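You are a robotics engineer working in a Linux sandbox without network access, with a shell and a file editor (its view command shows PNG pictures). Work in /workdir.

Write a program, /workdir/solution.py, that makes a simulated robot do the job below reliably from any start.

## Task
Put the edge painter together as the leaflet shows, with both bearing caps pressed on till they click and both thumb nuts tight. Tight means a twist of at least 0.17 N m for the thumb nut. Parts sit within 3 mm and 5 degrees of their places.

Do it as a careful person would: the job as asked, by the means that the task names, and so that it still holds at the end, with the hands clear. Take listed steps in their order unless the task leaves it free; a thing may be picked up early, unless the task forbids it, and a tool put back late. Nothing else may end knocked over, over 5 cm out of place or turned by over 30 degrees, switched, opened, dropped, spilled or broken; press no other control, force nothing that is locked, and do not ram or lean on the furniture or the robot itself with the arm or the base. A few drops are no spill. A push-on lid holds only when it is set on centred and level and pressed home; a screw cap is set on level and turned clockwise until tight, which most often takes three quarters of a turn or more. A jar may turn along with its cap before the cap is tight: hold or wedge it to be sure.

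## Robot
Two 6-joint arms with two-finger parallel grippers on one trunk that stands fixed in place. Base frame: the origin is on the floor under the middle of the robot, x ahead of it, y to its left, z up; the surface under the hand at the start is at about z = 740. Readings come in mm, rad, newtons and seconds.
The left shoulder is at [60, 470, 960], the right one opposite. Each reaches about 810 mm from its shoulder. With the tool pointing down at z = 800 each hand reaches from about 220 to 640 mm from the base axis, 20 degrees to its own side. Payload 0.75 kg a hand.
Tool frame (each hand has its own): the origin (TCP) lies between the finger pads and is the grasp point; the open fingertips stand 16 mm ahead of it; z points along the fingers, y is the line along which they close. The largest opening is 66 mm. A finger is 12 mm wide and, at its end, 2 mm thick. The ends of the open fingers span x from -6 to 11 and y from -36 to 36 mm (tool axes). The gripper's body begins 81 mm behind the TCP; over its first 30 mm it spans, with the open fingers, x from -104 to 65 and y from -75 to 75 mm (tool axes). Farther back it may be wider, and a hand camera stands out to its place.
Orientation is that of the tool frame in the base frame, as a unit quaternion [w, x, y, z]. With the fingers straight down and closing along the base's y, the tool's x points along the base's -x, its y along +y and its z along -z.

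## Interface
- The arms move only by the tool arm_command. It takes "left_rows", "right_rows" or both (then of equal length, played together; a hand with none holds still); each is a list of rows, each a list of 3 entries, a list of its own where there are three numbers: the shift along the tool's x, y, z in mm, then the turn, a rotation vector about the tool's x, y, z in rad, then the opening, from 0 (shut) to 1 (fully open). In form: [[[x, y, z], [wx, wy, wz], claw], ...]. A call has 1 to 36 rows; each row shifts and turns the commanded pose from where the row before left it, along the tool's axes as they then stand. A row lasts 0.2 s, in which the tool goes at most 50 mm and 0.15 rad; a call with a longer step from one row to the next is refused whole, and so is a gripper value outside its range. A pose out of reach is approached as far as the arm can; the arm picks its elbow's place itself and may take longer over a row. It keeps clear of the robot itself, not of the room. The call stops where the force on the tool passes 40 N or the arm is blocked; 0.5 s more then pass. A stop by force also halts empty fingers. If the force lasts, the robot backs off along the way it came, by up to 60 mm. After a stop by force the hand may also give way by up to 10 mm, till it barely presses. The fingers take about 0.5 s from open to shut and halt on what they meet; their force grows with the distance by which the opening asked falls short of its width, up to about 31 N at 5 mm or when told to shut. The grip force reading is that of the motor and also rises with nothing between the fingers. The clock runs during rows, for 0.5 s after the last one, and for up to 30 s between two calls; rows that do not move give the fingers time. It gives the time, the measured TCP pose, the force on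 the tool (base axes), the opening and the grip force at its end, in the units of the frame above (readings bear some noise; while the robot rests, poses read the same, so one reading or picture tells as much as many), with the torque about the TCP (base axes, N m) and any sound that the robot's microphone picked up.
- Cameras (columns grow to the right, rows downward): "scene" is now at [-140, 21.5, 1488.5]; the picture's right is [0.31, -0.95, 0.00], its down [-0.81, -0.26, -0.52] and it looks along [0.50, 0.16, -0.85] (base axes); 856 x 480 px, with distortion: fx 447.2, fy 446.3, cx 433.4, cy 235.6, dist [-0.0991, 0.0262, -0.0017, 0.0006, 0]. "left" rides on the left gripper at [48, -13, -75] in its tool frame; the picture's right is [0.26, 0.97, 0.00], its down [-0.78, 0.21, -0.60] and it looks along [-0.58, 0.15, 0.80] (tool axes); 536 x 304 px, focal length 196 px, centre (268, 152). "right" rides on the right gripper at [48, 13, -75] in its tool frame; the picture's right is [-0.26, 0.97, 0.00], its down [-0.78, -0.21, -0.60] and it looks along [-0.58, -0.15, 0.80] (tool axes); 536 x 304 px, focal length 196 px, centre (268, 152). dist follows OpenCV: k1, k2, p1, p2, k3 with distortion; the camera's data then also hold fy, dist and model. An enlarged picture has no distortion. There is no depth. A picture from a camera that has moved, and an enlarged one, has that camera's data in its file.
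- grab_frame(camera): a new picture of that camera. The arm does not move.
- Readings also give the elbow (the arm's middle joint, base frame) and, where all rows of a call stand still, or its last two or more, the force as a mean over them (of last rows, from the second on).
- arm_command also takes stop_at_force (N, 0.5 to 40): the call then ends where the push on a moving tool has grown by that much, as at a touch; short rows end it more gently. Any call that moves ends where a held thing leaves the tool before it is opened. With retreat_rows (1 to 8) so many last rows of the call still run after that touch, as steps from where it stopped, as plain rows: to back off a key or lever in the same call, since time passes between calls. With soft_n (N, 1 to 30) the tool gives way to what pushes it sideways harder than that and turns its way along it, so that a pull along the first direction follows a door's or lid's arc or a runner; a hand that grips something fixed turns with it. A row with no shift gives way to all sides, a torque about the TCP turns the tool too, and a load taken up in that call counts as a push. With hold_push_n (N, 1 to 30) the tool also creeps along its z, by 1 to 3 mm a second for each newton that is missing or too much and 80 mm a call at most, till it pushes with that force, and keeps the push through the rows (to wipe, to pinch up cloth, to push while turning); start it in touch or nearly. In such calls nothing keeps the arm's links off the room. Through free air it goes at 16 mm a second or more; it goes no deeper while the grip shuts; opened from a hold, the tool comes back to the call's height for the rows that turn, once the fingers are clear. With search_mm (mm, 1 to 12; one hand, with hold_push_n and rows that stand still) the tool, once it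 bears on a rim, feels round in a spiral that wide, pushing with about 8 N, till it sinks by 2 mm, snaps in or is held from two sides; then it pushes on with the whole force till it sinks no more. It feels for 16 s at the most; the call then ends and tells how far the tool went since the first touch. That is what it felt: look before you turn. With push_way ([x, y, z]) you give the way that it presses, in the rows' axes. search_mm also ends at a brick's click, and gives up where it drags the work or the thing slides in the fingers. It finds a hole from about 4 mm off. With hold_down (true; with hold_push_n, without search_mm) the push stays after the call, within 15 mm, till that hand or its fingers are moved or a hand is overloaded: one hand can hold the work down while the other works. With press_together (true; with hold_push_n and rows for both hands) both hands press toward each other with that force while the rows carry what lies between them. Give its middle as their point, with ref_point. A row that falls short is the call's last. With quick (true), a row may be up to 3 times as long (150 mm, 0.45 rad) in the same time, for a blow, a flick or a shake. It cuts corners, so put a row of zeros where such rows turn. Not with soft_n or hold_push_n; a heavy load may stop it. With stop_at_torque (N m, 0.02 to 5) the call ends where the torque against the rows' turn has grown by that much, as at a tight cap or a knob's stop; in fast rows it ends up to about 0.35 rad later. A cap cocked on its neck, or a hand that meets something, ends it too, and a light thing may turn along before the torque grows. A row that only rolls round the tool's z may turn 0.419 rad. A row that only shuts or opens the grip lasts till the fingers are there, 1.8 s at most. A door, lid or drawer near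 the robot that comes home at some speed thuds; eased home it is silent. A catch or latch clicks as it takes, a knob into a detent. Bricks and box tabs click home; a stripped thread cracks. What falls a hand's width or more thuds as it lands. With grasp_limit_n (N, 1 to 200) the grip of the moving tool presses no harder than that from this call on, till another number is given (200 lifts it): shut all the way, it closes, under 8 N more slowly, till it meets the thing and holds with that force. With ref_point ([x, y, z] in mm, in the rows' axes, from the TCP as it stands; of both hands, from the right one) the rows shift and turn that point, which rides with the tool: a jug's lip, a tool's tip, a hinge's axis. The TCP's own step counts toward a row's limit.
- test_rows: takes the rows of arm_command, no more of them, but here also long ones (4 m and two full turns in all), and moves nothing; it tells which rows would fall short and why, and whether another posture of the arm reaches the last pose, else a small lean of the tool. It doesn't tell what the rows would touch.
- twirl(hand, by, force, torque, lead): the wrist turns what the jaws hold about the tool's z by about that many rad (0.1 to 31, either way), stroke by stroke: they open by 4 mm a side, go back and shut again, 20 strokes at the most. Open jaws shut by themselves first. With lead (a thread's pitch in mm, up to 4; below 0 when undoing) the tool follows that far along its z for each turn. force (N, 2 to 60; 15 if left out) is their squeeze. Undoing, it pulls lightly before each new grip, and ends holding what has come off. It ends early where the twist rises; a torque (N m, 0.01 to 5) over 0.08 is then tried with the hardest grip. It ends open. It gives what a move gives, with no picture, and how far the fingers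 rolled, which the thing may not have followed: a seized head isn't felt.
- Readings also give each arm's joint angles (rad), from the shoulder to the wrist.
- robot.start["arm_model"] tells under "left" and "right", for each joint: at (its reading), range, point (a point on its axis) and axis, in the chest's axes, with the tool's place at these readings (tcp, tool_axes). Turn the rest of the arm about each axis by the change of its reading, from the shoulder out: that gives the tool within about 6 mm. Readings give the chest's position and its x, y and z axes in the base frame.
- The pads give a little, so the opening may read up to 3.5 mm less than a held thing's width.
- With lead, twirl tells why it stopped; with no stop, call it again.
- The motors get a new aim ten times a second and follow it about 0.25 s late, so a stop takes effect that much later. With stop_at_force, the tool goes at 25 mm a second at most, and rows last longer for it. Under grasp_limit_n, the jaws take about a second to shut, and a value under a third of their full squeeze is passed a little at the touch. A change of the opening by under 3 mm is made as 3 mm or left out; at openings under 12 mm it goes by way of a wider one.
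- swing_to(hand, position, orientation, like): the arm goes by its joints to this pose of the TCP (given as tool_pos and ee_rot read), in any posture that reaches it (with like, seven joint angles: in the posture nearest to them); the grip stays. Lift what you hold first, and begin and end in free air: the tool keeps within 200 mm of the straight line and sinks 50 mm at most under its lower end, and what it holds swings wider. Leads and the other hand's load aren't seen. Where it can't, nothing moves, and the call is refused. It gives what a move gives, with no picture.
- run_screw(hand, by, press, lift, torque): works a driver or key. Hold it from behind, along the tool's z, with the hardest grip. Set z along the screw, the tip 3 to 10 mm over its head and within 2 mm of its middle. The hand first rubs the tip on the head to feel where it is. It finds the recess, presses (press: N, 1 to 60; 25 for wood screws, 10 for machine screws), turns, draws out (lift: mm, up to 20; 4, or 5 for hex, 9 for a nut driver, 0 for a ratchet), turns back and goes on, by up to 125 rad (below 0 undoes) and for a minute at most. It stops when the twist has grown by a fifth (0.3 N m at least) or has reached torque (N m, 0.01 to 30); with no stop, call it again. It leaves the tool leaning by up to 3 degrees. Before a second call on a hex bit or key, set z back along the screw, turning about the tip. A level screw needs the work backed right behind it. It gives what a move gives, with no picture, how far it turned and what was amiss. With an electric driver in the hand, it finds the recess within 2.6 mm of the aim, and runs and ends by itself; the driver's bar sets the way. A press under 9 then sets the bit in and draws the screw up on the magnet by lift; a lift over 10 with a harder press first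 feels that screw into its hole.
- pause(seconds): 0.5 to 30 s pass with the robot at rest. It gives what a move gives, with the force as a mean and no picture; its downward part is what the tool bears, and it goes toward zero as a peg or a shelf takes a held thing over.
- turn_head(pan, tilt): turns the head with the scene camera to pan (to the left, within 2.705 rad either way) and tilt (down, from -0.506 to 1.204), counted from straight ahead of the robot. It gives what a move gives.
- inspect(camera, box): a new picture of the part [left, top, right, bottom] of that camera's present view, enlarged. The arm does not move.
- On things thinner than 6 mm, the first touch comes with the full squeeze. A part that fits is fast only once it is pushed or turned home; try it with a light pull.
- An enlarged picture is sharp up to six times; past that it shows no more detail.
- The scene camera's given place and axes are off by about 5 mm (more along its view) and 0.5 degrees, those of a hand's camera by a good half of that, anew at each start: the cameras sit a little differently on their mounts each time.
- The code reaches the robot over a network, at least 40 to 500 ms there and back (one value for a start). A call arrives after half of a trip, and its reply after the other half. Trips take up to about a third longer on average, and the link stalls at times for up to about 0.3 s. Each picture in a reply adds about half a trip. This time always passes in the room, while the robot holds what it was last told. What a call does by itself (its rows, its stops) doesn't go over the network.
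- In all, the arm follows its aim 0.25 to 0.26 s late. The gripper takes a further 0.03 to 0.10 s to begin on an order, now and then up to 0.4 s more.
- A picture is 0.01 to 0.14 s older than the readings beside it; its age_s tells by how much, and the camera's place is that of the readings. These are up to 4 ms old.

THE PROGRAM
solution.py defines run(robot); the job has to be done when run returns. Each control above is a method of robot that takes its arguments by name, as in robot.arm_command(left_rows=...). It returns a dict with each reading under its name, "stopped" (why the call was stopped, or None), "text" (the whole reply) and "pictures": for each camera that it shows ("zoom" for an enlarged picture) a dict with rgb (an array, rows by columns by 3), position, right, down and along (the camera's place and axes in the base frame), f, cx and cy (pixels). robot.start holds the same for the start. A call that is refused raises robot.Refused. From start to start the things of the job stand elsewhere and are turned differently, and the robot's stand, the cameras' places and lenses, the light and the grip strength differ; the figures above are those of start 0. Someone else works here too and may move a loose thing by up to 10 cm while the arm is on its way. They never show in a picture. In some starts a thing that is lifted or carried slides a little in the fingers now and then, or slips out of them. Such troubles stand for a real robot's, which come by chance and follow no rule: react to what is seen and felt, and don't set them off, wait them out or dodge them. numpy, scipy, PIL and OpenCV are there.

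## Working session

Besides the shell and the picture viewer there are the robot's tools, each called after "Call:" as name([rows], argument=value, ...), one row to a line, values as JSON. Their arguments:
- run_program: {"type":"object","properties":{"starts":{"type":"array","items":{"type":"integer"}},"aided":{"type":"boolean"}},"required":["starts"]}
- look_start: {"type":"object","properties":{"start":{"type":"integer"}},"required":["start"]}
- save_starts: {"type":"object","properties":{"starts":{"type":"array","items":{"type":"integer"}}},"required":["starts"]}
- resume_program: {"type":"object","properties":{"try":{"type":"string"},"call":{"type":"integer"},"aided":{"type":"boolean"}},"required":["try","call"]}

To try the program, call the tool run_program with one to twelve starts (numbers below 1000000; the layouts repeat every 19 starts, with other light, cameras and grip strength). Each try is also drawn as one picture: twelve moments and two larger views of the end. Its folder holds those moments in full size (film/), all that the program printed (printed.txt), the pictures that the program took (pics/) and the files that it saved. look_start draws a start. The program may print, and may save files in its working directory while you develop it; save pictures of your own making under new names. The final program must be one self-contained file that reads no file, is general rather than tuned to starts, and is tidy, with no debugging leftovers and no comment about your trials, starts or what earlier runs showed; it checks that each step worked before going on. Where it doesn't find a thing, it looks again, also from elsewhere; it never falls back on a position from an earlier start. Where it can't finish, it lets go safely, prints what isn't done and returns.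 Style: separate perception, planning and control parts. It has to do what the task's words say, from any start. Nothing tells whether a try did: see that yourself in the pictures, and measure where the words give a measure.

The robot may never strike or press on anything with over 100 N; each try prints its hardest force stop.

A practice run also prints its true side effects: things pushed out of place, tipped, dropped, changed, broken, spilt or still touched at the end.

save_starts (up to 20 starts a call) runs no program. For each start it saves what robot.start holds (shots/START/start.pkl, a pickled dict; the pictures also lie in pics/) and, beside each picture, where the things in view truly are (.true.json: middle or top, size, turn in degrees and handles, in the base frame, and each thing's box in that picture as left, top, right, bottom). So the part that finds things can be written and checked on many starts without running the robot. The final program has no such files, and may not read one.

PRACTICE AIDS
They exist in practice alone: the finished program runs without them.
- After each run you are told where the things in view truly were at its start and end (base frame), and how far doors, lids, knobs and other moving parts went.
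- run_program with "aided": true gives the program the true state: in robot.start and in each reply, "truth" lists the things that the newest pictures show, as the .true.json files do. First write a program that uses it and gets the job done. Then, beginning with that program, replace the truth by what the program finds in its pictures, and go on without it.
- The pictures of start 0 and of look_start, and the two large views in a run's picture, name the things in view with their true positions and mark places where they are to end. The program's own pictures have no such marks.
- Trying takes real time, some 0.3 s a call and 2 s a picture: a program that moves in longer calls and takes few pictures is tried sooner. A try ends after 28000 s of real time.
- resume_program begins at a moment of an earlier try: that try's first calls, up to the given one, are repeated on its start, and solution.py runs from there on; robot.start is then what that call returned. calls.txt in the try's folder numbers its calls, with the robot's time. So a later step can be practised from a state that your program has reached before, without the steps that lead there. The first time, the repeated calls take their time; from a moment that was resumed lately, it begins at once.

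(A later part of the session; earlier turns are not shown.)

View /workdir/v/a.png

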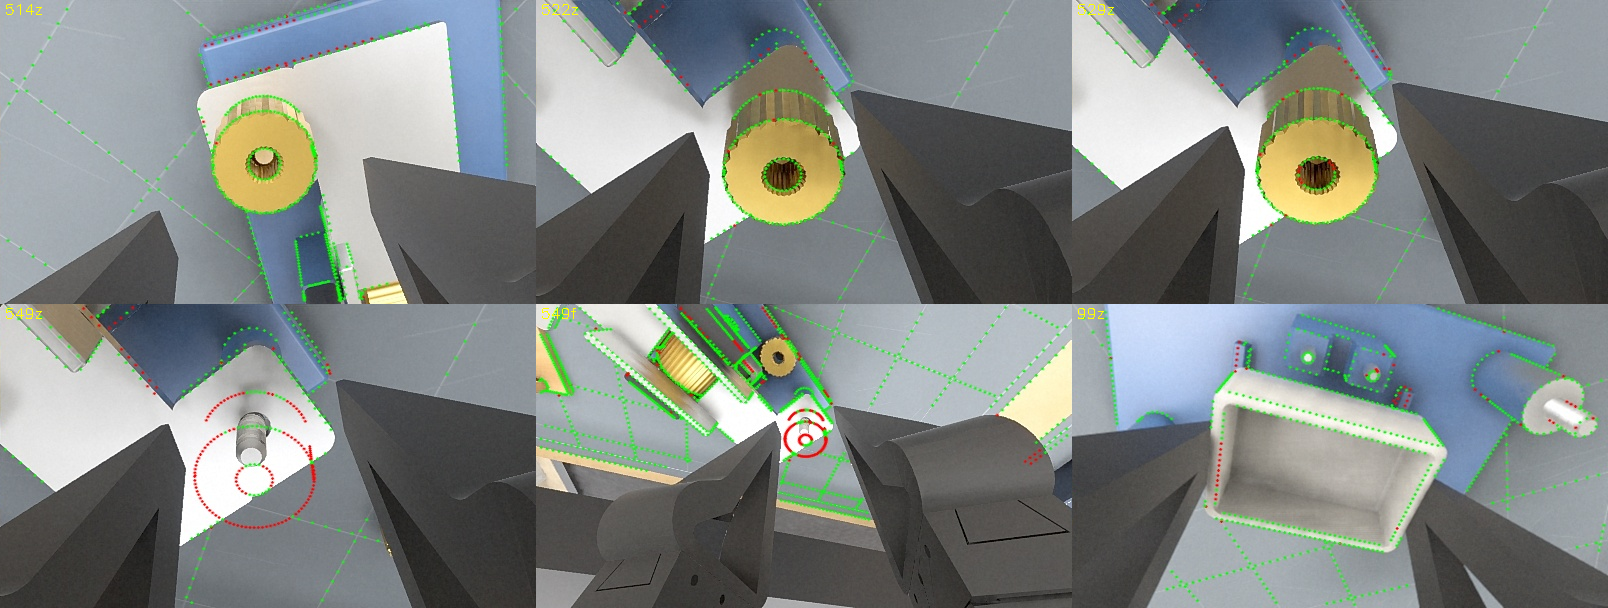

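```bash
cd /workdir && wc -l src/*.py && cat src/k_arm.py src/l_skills.py
```

```text
    98 src/a_geom.py
    63 src/b_kin.py
   148 src/c_shape.py
   239 src/d_parts.py
   233 src/e_fit.py
    71 src/f_world.py
    67 src/g_calib.py
   116 src/g_find.py
   219 src/h_sight.py
   235 src/j_plan.py
   260 src/k_arm.py
   265 src/l_skills.py
   103 src/m_job.py
  2117 total


# ======================================================================== control: one arm

class Arm:
    """One arm. Poses that it is given or tells are true ones, as far as its calibration knows.

    Each joint trails its command by a play that depends on the way it last moved. The arm learns these lags, and
    commands a joint that is to stay put to the middle of its play.
    """
    STIFFNESS = np.array([250.0, 165.0, 320.0, 150.0, 150.0, 50.0])
    SCATTER = np.array([0.8, 0.0, 3.0, 2.5, 2.8, 3.0]) * 1e-3
    SHOULDER, LIGHT_PUSH = np.eye(6)[1], 0.012

    def __init__(self, robot, world, hand):
        self.robot, self.world, self.hand = robot, world, hand
        self.linkage = Linkage(hand)
        self.calibration = Calibration(self.linkage)
        self.q, self.aim, self.claw, self.gap, self.twist = None, None, 1.0, Gripper.WIDEST, 0.0
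        self.load, self.hold, self.load_width = None, None, 0.0
        self.heard, self.calibrated = "", False
        self.lags, self.home = np.zeros((2, 6)), pose(self.linkage.shoulder + (270, 0, 90), rot(EY * np.pi))
        self._note(robot.start)
        self.given_mount = inv(self.linkage.tool(self.q)) @ Picture(robot.start["pictures"][hand]).camera
        self.mount, self.mount_covariance = self.given_mount, spread(3.5, 0.3)

    def _note(self, reply):
        w, *xyz = reply[self.hand + "_ee_rot"]
        tool = pose(reply[self.hand + "_tool_pos"], Rotation.from_quat([*xyz, w]).as_matrix())
        self._note_joints(self.linkage.fused(np.delete(reply[self.hand + "_joint angles"], 2), tool))
        self.gap = float(reply[self.hand + "_finger_gap"])
        self.twist = -float(self.linkage.tool(self.q)[:3, 2] @ reply[self.hand + "_wrist_torque"])
        self.heard += str(reply.get("heard") or "")

    def _note_joints(self, q):
        self.calibration.fade(0.0 if self.q is None else norm(q - self.q))
        self.q = q

    def note_camera(self, camera):
        self._note_joints(self.linkage.fused(self.q, camera @ inv(self.given_mount)))

    def tool(self):
        return self.calibration.tool(self.q)

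    def joints(self, tool):
        q = self.calibration.joints(tool)
        if not self.linkage.allows(q, -0.04):
            raise Trouble("the arm can't reach a pose")
        return q

    def _command(self, q, way):
        """The command that brings each joint to q if it moves forward (way 1), backward (-1) or not at all (0)."""
        load = self.linkage.loads(q)[1]
        lags = self.lags + 1e-3 * np.array([[-3.3, 1.3 * load - 4, -3.3, -2.8, -6, -5], [2.9, 4 * load + 13, 15, 4, 4, 3]])
        return q - (lags[0] * (1 + way) + lags[1] * (1 - way)) / 2

    def _learn(self, wanted, way):
        miss = (self.q - wanted).clip(-0.008, 0.008) * (0.3, 0.3, 0.3, 0.2, 0.2, 0.2)
        self.lags = (self.lags + miss * np.array([way > 0.9, way < -0.9])).clip(-0.015, 0.015)

    def jump(self, q):
        """Goes by the joints. This also makes the command known again after the robot has changed it."""
        command = self._command(q, np.zeros(6))
        aim = self.linkage.tool(command)
        x, y, z, w = Rotation.from_matrix(aim[:3, :3]).as_quat().tolist()
        try:
            reply = self.robot.swing_to(hand=self.hand, position=aim[:3, 3].tolist(), orientation=[w, x, y, z],
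                                        like=np.insert(command, 2, 0).tolist())
        except self.robot.Refused:
            self.aim = self.linkage.tool(self.q) if self.aim is None else self.aim
            return
        self._note(reply)
        self.aim = self.linkage.tool(self.q) if reply["stopped"] else aim

    def _play(self, aims, rest, **options):
        """Commands the poses in turn, a row each, and some rows that stand still. Tells why the robot stopped, if it did."""
        steps = [inv(before) @ after for before, after in zip([self.aim] + aims, aims)]
        rows = [[step[:3, 3].tolist(), rotvec(step).tolist(), self.claw] for step in steps + [np.eye(4)] * rest]
        for first in range(0, len(rows), 36):
            try:
                reply = self.robot.arm_command(**{self.hand + "_rows": rows[first:first + 36]}, **options)
                self._note(reply)
            except self.robot.Refused as refusal:
                reply = {"stopped": str(refusal)}
            if reply["stopped"]:
                self.aim = self.linkage.tool(self.q)
                self.jump(self.q)
                return reply["stopped"]
        self.aim = aims[-1] if aims else self.aim

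    def _send(self, commands, pace, rest=1):
        """Leads the command through joint angles, by at most pace mm a row."""
        aims = [self.aim]
        for command in commands:
            start, step = aims[-1], offset(self.linkage.tool(command), aims[-1])
            count = int(max(norm(step[:3]) / pace, norm(step[3:]) / 0.14)) + 1
            aims += [nudged(start, step * (k + 1) / count) for k in range(count)]
        reason = self._play(aims[1:], rest)
        if self.load is not None and self.gap < self.load_width - 5:
            name, self.load.held, self.load = self.load.kind.name, False, None
            raise Trouble("the %s slipped out of the fingers" % name)
        if reason:
            raise Trouble(reason)

    def _follow(self, path, pace, free=True):
        """Goes through joint readings."""
        steps = np.diff([self.q, *path], axis=0)
        ways = np.tanh(steps * len(path) / 0.003)
        commands = [self._command(q, way) for q, way in zip(path, ways)]
        if norm(offset(self.linkage.tool(self._command(self.q, ways[0])), self.aim)[:3]) > pace:
            self._send([self._command(self.q, 0.8 * ways[0])], 40, 0)
        self._send(commands, pace)
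        if free:
            self._learn(path[-1], ways[-1])

    def _line(self, tool):
        start = self.tool()
        step = offset(tool, start)
        count = int(max(norm(step[:3]) / 15, norm(step[3:]) / 0.1)) + 1
        return [self.joints(nudged(start, step * (k + 1) / count)) for k in range(count)]

    def slide(self, tool, pace=18.0, free=True):
        """Goes straight to a pose."""
        self._follow(self._line(tool), pace, free)

    def drag(self, tool):
        """Goes straight to a pose with a thing that rubs on the table."""
        self._send([self._command(q, np.zeros(6)) for q in self._line(tool)], 5.0, 2)

    def _skin(self):
        points = Gripper.shape(Gripper.WIDEST).skin
        return points if self.load is None else np.vstack([points, apply(self.hold, self.load.kind.shape.skin)])

    def _raised(self, q):
        """The posture lifted till hand and load are above all things, and drawn in as far as that needs."""
        tool, skin = self.calibration.tool(q), self._skin()
        lift = max(World.ABOVE_ALL - apply(tool, skin)[:, 2].min(), 0)
        inward = unit((self.linkage.shoulder - tool[:3, 3]) * (1, 1, 0))
        for pull in range(0, 120, 5):
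            place = pose(lift * EZ + pull * inward) @ tool
            raised = self.calibration.joints(place)
            if self.linkage.allows(raised, -0.04) and (self.world.mat is None or self.world.room(apply(place, skin)).min() > 8):
                return raised
        return q

    def travel(self, tool):
        """Goes over all things to a pose."""
        goal = self.joints(tool)
        first, last = self._raised(self.q), self._raised(goal)
        count = int(np.abs(last - first).max() / 0.12) + 1
        path = [self._raised(first + (last - first) * k / count) for k in range(count + 1)]
        path = [q for q in path if min(norm(q - self.q), norm(q - goal)) > 0.01]
        self._follow(path + [goal], 48.0 if self.load is None else 35.0)

    @property
    def parked(self):
        return self.aim is not None and norm(self.tool()[:3, 3] - self.home[:3, 3]) < 40

    def park(self):
        """Goes to rest at its own side, out of the scene camera's view."""
        if not self.parked:
            if self.aim is not None:
                self.travel(self.home)
            self.jump(self.joints(self.home))

    def _lowered(self, q, height):
        """The posture in which the shoulder alone has brought the tool to a height."""
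        q = q.copy()
        for _ in range(2):
            q[1] += (height - self.calibration.tool(q)[2, 3]) / self.linkage.jacobian(q)[2, 1]
        return q

    def poise(self, tool, above, pace=12.0):
        """Goes to where the shoulder alone still has to lower the tool by some mm to reach the pose."""
        self.slide(self.calibration.tool(self._lowered(self.joints(tool), tool[2, 3] + above)), pace)

    def line_up(self, tool, above, size, tolerance):
        """Hovers some mm above a pose, and trims the other joints till lowering the shoulder alone would meet it.

        size is that of the thing in hand.
        """
        weights, level = np.diag([1, 1, 1, 15 + 0.3 * size, 15 + 0.3 * size, size]), tool[2, 3]
        for attempt in range(12):
            landing = self._lowered(self.q, level)
            error = weights @ offset(tool @ shift(z=12), self.calibration.tool(landing) @ shift(z=12))
            if norm(error) < tolerance * (1 + 0.1 * attempt) and self.tool()[2, 3] < level + above + 6:
                break
            jacobian = weights @ self.linkage.jacobian(landing)
            reach = np.linalg.norm(jacobian - np.outer(jacobian[:, 1], jacobian[2] / jacobian[2, 1]), axis=0)
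            options = []
            for used in list(itertools.product((0, 1), (1,), (0, 1), (0, 1), (0, 1), (0, 1)))[1:]:
                step = np.linalg.lstsq(jacobian * used, error, rcond=None)[0]
                options.append((norm(jacobian @ step - error) ** 2 + 0.4 * norm(self.SCATTER * reach * used) ** 2, step * used))
            wanted = self.q + 0.85 * min(options, key=lambda option: option[0])[1] * (1 - self.SHOULDER)
            if not -3 < self.calibration.tool(wanted)[2, 3] - level - above < 5:
                wanted = self._lowered(wanted, level + above)
            way = np.sign(wanted - self.q)
            self._send([self._command(wanted, way + 0.25 * (-1) ** attempt * self.SHOULDER * (way == 0))], 40, int(way[1] != 0))
            self._learn(wanted, way)
        note("lined up", attempt, norm(error), self.tool()[2, 3] - level)

    def lower(self, height, push=0.0):
        """Lowers the tool with the shoulder alone, and commands that joint farther by the angle push.

        Tells how far above the height the tool has come to rest.
        """
        start = self.q
        self._send([self._command(start, 0.8 * self.SHOULDER)], 40, 0)
        self._send([self._command(self._lowered(start, height) + push * self.SHOULDER, self.SHOULDER)], 5.0)
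        return self.tool()[2, 3] - height

    def settle(self, tool, tolerance):
        """Comes down to a pose from just above it, and again if that ends too far off."""
        for attempt in range(3):
            if attempt:
                self.poise(tool, 5.0)
            self.line_up(tool, 5.0, 10, tolerance)
            self.lower(tool[2, 3])
            note("settled", offset(self.tool(), tool))
            if np.abs(offset(self.tool(), tool)[:3]).max() < 1.3 + tolerance:
                break

    def rub(self, radius):
        """Leads the tool round a small level circle with the wrist alone; the other joints keep up their push."""
        angles = np.linspace(0, 2 * np.pi, 9) + radius
        circle = radius * np.array([np.cos(angles), np.sin(angles), 0 * angles])
        wrist = np.linalg.solve(self.linkage.jacobian(self.q)[[0, 1, 5], 3:], circle).T
        centre = self.linkage.joints(self.aim)
        self._send([*(centre + np.r_[0, 0, 0, step] for step in wrist), centre], 40)

    def press(self, force, pace=5.0):
        """Bears down from a touch with about this force."""
        torques = self.linkage.jacobian(self.q)[2] * -1e-3 * force
        self._send([self._command(self.q, np.zeros(6)) + torques / self.STIFFNESS], pace, 3)

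    def relax(self):
        self._send([self._command(self.q, np.zeros(6))], 20, 0)

    def roll(self, angle, aside=0.0, pace=0.148, rest=0, **options):
        """Turns the hand about a line along the fingers, aside of the TCP toward its x. Tells whether it was stopped."""
        count = int(abs(angle) / pace) + 1
        aims = [self.aim @ shift(aside) @ turn(EZ, angle * (k + 1) / count) @ shift(-aside) for k in range(count)]
        return self._play(aims, rest, **options) is not None

    def open_to(self, gap):
        self.claw = float(np.clip(gap / Gripper.WIDEST, 0, 1))
        self._send([], 1, 2)

    def shut_on(self, width):
        """Shuts the fingers, and tells whether they hold something of that width."""
        self.open_to(0)
        return -4.5 < self.gap - width < 2

    def take(self, thing, width, hold):
        self.load, self.load_width, self.hold, thing.held = thing, width, hold, True

    def release(self, gap):
        if self.load is not None:
            self.load.held, self.load = False, None
        self.open_to(gap)


# ======================================================================== control: skills

class Skills:
    """What the hands can do. One arm works at a time, while the other is parked."""
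    SEATED = 2.6  # the height over its seat above which a part has not gone in
    HOLE_SHADE = 0.85
    STROKE, NUT_GAP, NUT_DEPTH, NUT_DOWN = 5.3, 31.0, 4.5, 2.4
    TIGHT, FIRM = 0.18, 0.24  # N m

    def __init__(self, robot, world):
        self.world = world
        self.arms = [Arm(robot, world, hand) for hand in ("left", "right")]
        self.sight, self.planner = Sight(robot, world), Planner(world, self.arms)

    def park(self, but=None):
        for arm in self.arms:
            if arm is not but:
                arm.park()

    def _go(self, arm, tool, gap=None):
        self.park(but=arm)
        if arm.load is None:
            arm.claw = (gap or Gripper.WIDEST) / Gripper.WIDEST
        arm.travel(tool)

    def withdraw(self):
        """Backs the arms out of whatever they were doing. What they carry stays in the fingers."""
        for arm in self.arms:
            if arm.aim is not None and not arm.parked:
                if arm.load is None and arm.gap > 5:
                    arm.open_to(arm.gap + 5)
                with contextlib.suppress(Trouble):
                    arm.slide(arm.tool() @ shift(z=-30) if arm.load is None else shift(z=30) @ arm.tool(), free=False)

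    def calibrate(self, arm):
        """Finds the camera's place on the hand, and from a few views of the mat how the arm truly stands."""
        for count in range(4):
            self._go(arm, self.planner.calibration_view(arm, count == 0))
            for gap in (30, Gripper.WIDEST) * (count < 2):
                arm.open_to(gap)
                self.sight.find_mount(arm)
            self.sight.look(arm, apply(arm.tool() @ arm.mount, corners((-60, -40, 200), (60, 40, 200))))
        arm.calibrated = True

    def _view(self, thing, point, distance, facing=EZ):
        """Brings a free hand's camera to look at a point; gives its arm, or None if no hand gets there."""
        arm, tool, _ = self.planner.view(thing, point, distance, facing)
        if arm:
            self._go(arm, tool)
        return arm

    def sweep(self):
        """Searches the workplace with the hands' cameras till no thing is lost."""
        for y, x in itertools.product((0, -140, 140, -280, 260), (-160, -20, 120)):
            point = apply(self.world.mat, (x, y, 0))
            arm = self.world.lost() and self._view(None, point, 260)
            if arm:
                with contextlib.suppress(Trouble):
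                    self.sight.look(arm, point + corners((-70, -70, 0), (70, 70, 0)))
                    self.sight.seek_nearby()

    def examine(self, thing):
        """Makes sure on which side a thing lies, and which way a cap's holes face."""
        point, sides = thing.pose[:3, 3], [unit(side * thing.pose[:3, 2] + 0.3 * EZ) for side in (1, -1)]
        facing = min(sides, key=lambda side: self.planner.view(thing, point, 200, side)[2]) if thing.kind is CAP else EZ
        arm = self._view(thing, point, 200, facing)
        if arm is None:
            raise Trouble("no camera gets a view of the " + thing.kind.name)
        self.sight.rest_of(arm, thing)
        if thing.kind is CAP:
            flips = [UPRIGHT, turn(EY, np.pi)]
            shades = [self.sight.hole_shade(thing.pose @ flip) for flip in flips]
            for k, flip in enumerate(flips):
                face = -(thing.pose @ flip)[:3, 2]
                if shades[k] is None and (shades[1 - k] or 1) > self.HOLE_SHADE and face[2] > -0.5:
                    self.sight.look_at(self._view(thing, point, 200, unit(face + 0.3 * EZ)) or arm, thing)
                    shades[k] = self.sight.hole_shade(thing.pose @ flip)
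            thing.pose = thing.pose @ flips[np.argmin([shade or self.HOLE_SHADE for shade in shades])]
        thing.examined = True

    def _take_hold(self, move):
        arm, thing = move.arm, move.thing
        self._go(arm, move.taking(thing.pose) @ shift(z=-50), move.wide)
        self.sight.look_at(arm, thing)
        arm.poise(move.taking(thing.pose), 6.0)
        self.sight.look_at(arm, thing)
        target, planned = move.taking(thing.pose), inv(move.grip)
        arm.settle(target, 1.0)
        if not arm.shut_on(move.width):
            raise Trouble("the fingers missed the " + thing.kind.name)
        miss = offset(inv(arm.tool()) @ target @ planned, planned)
        arm.take(thing, move.width, nudged(planned, miss * (1, 0, 1, 0, 1, 0)))
        arm.heard = ""

    def _let_go(self, move):
        move.arm.release(move.parting)
        move.arm.slide(move.arm.tool() @ shift(z=-35))

    def transfer(self, move):
        """Takes a thing, unless it is in the hand already, and brings it to the move's goal."""
        arm = move.arm
        if arm.load is None:
            self._take_hold(move)
            self.sight.watch_load(arm, lifted=False)
            arm.slide(shift(z=35) @ arm.tool(), free=False)
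        if move.seat is None:
            self._set_down(move)
        else:
            self._insert(move)

    def _set_down(self, move):
        arm, thing = move.arm, move.thing

        def tool(height):
            axes = (move.goal @ move.grip)[:3, :3]
            return pose(move.goal[:3, 3] + height * EZ - axes @ arm.hold[:3, 3], axes)

        self._go(arm, tool(22))
        with contextlib.suppress(Trouble):
            self.sight.watch_load(arm)
        arm.poise(tool(0), 6.0)
        arm.line_up(tool(0), 6.0, 10, 1.5)
        if arm.lower(tool(0)[2, 3], 0.7 * arm.LIGHT_PUSH) > 7:
            raise Trouble("something is in the way of the " + thing.kind.name)
        note("release", offset(arm.tool(), tool(0)))
        thing.put(move.goal, 2, 2)
        self._let_go(move)
        self.sight.look_at(arm, thing)
        note("put down", offset(thing.pose, move.goal))

    def drag(self, move):
        """Slides the frame over the table, since it is too heavy to lift."""
        arm, frame = move.arm, move.thing
        self._take_hold(move)
        try:
            arm.drag(move.goal @ inv(frame.pose) @ arm.tool())
            arm.relax()
        finally:
            step = offset(arm.tool() @ arm.hold, frame.pose)
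            frame.put(nudged(frame.pose, step * (1, 1, 0, 0, 0, 1)), 2, 2)
            self._let_go(move)
        self.sight.look_at(arm, frame)
        note("dragged", offset(frame.pose, move.goal))

    def _insert(self, move):
        """Lines the thing in hand up with its seat and lowers it home; tries again from wherever it catches."""
        arm, thing, frame = move.arm, move.thing, self.world.frame
        level, end = ENTRY[thing.kind], REST_HEIGHT.get(thing.kind, 0.0)

        def tool(height):
            return shift(z=height) @ frame.pose @ move.seat @ inv(arm.hold)

        def height():
            return arm.tool()[2, 3] - tool(0)[2, 3]

        def watch():
            self.sight.watch_load(arm)
            self.sight.confirm(frame)
            if thing.kind is not ROLLER and norm(rotvec(arm.hold @ move.grip)) > 9 * DEG:
                raise Trouble("the %s has turned in the fingers" % thing.kind.name)

        def sinks(touch, depth):
            """Bears lightly on the thing at the height touch, and feels round till it has sunk below depth."""
            arm.lower(tool(touch)[2, 3], arm.LIGHT_PUSH)
            note("lowered", thing.kind.name, offset(arm.tool(), tool(touch)))
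            for radius in (2.0, 3.3, 4.6):
                if height() > depth:
                    arm.rub(radius)
                    note("rubbed", offset(arm.tool(), tool(touch)))
            return height() <= depth

        self._go(arm, tool(level + 24))
        watch()
        for attempt in range(4):
            arm.poise(tool(level), 7.0)
            watch()
            arm.line_up(pose(0.7 * (attempt > 1) * rot(EZ * 2.1 * attempt)[0]) @ tool(level), 7.0, thing.kind.radius, 0.55)
            if sinks(level, level - 2.2):
                if height() > end + 5:
                    arm.slide(tool(end + 2), 5.0, False)
                if sinks(end, end + self.SEATED) and (thing.kind is not CAP or self._click(arm, height)):
                    break
        else:
            raise Trouble("the %s does not go into its place" % thing.kind.name)
        arm.relax()
        thing.seat = shift(z=end * (thing.kind is NUT)) @ move.seat
        self._let_go(move)

    @staticmethod
    def _click(arm, height):
        """Presses the cap in hand harder and harder till it clicks."""
        for force in (18, 26, 34):
            if "snap" not in arm.heard:
                arm.press(force)
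                note("pressed", force, height(), arm.heard)
        return "snap" in arm.heard

    def check_seat(self, thing):
        """Looks whether a thing sits on its seat, also from elsewhere. If it does not, it counts as loose or lost."""
        frame, arm = self.world.frame, next((arm for arm in self.arms if not arm.parked), None)
        for side in range(3):
            if side or arm is None:
                arm = self._view(frame, (frame.pose @ thing.seat)[:3, 3], 160, unit(EZ + rot(EZ * 2.1 * side)[0] * 0.6))
            place = arm and self.sight.seat_error(arm, thing)
            if place is not None and thing.kind.sits(place, thing.seat):
                if thing.kind is TROUGH:
                    thing.seat = shift(np.clip(place[0, 3], -1, 1) - thing.seat[0, 3]) @ thing.seat
                return
        thing.seat, thing.done = None, False
        thing.pose, thing.covariance = None if place is None else frame.pose @ place, spread(1.5, 2.5)
        raise Trouble("the %s does not sit in its place" % thing.kind.name)

    def _over_nut(self, arm, nut, aside, roll):
        """The pose in which the upright hand holds a nut, aside of its TCP, with its last joint at the reading roll."""
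        centre = (self.world.frame.pose @ nut.seat)[:3, 3]
        return upright(arm, centre + (Gripper.TIP[2] - self.NUT_DEPTH) * EZ, roll) @ shift(-aside)

    def _grip_nut(self, arm, nut, aside, roll):
        """Turns the open hand back, measures the nut's height and takes hold of it anew. Gives that height over its seat."""
        side, home = arm.linkage.side, SEATS[NUT][0][2, 3]
        arm.open_to(self.NUT_GAP)
        arm.roll(side * (arm.q[5] - roll), pace=0.4, rest=1)
        place = self.sight.seat_error(arm, nut)
        if place is not None:
            nut.seat = shift(z=np.clip(place[2, 3], home, home + THREAD_LENGTH + 1) - nut.seat[2, 3]) @ nut.seat
        target = self._over_nut(arm, nut, aside, roll)
        arm.line_up(target, 0.0, 12, 0.9)
        if abs(arm.tool()[2, 3] - target[2, 3]) > 2.2:
            arm.poise(target, 5.0)
            arm.settle(target, 0.9)
        arm.relax()
        note("at nut", offset(arm.tool(), target), nut.seat[2, 3] - home)
        if not arm.shut_on(NUT.widths[0]):
            raise Trouble("the fingers missed the thumb nut on its stud")
        return nut.seat[2, 3] - home

    def screw(self, nut):
        """Runs a nut down its stud stroke by stroke. Tells whether it has, down on the deck, resisted with the twist asked for."""
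        arm = self.planner.turner((self.world.frame.pose @ nut.seat)[:3, 3])
        start, stopped, stops = arm.linkage.side * self.STROKE / 2, False, 0
        self._go(arm, shift(z=25) @ self._over_nut(arm, nut, 2.0, start), self.NUT_GAP)
        self.sight.look_at(arm, self.world.frame)
        arm.poise(self._over_nut(arm, nut, 2.0, start), 1.5)
        for _ in range(13):
            aside, angle = (3.5, 1.5) if stopped else (2.0, self.STROKE)
            height = self._grip_nut(arm, nut, aside, start)
            stopped = arm.roll(angle, aside, stop_at_torque=self.TIGHT)
            note("stroke", stopped, arm.q[5], arm.twist, arm.gap)
            stops += stopped and height < self.NUT_DOWN
            if stops == 2:
                break
            nut.seat = shift(z=-min(height, THREAD_PITCH * angle / (2 * np.pi)) * (not stopped)) @ nut.seat
        if height > self.NUT_DOWN:
            raise Trouble("the thumb nut does not go down its stud")
        for _ in range(2):
            self._grip_nut(arm, nut, 3.5, start)
            stopped = arm.roll(1.0, 3.5, stop_at_torque=self.FIRM)
            note("firmed", stopped, arm.q[5], arm.twist, arm.gap)
            if stopped:
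                break
        arm.open_to(self.NUT_GAP)
        arm.slide(arm.tool() @ shift(z=-30))
        return stops > 0
```

```bash
cd /workdir && cat src/m_job.py
```

```text
# ======================================================================== the job

class Job:
    """The leaflet's steps in their order. After any trouble the arms back out, and the step begins anew with a look round."""
    HEAD_POSES = ((0.0, 0.85), (0.15, 0.95), (-0.15, 0.75))
    PATIENCE = 8

    def __init__(self, robot):
        self.robot, self.world = robot, World()
        self.skills = Skills(robot, self.world)
        self.sight, self.planner = self.skills.sight, self.skills.planner
        world = self.world
        self.parts = [world.trough, world.wiper, world.roller, *world.caps, world.deck, *world.nuts]
        self.head_poses = itertools.cycle(self.HEAD_POSES)

    def _persist(self, step, thing):
        """Repeats a step till it has worked."""
        while True:
            try:
                return step(thing)
            except Trouble as trouble:
                thing.failures += 1
                print("Trying again:", trouble)
                note("TROUBLE", trouble)
                if thing.failures >= self.PATIENCE:
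                    raise
                with contextlib.suppress(Trouble):
                    self.skills.withdraw()

    def _look_round(self, needed):
        """Brings the world up to date, and makes sure that the needed things are found."""
        self.skills.park()
        if self.world.mat is None:
            pan, tilt = next(self.head_poses)
            self.robot.turn_head(pan=pan, tilt=tilt)
        self.sight.survey()
        for arm in self.skills.arms:
            if not arm.calibrated:
                self.skills.calibrate(arm)
        if any(thing in needed for thing in self.world.lost()):
            self.skills.sweep()
        for thing in self.world.lost():
            if thing in needed:
                raise Trouble("the %s is nowhere to be seen" % thing.kind.name)

    def _bring_frame(self):
        """Clears the frame's way and drags it to where the arms can build on it."""
        for _ in range(8):
            move, path, in_way = self.planner.drag()
            if move is None:
                return
            if not in_way:
                self.skills.drag(move)
            elif in_way[0].examined:
                self.skills.transfer(self.planner.next_move(in_way[0], False, path))
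            else:
                self.skills.examine(in_way[0])

    def _prepare(self, frame):
        self._look_round(self.world.things if frame.failures < 2 else [frame])
        self._bring_frame()

    def _install(self, thing):
        self._look_round([self.world.frame, thing])
        if thing.held:
            self.skills.transfer(self.planner.next_move(thing, direct=thing.failures % 2 == 1))
        for _ in range(6):
            if thing.seat is None:
                if not thing.examined:
                    self.skills.examine(thing)
                self.skills.transfer(self.planner.next_move(thing))
        if thing.seat is None:
            raise Trouble("the %s does not get to its place" % thing.kind.name)
        self.skills.check_seat(thing)
        thing.done = thing.kind is not NUT or self.skills.screw(thing)

    def assemble(self):
        self._persist(self._prepare, self.world.frame)
        for thing in self.parts:
            self._persist(self._install, thing)

    def leave(self):
        """Puts down what a hand still holds, and takes the hands clear."""
        with contextlib.suppress(Trouble):
            self.skills.withdraw()
            for arm in self.skills.arms:
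                if arm.load is not None:
                    self.skills.transfer(self.planner.next_move(arm.load, direct=False))
        with contextlib.suppress(Trouble):
            self.skills.park()


def run(robot):
    job = Job(robot)
    try:
        job.assemble()
    except Trouble as trouble:
        print("Giving up:", trouble)
    job.leave()
    missing = [thing.kind.name for thing in job.parts if not thing.done]
    print("Not done: " + ", ".join(missing) if missing else "The edge painter is put together.")
```

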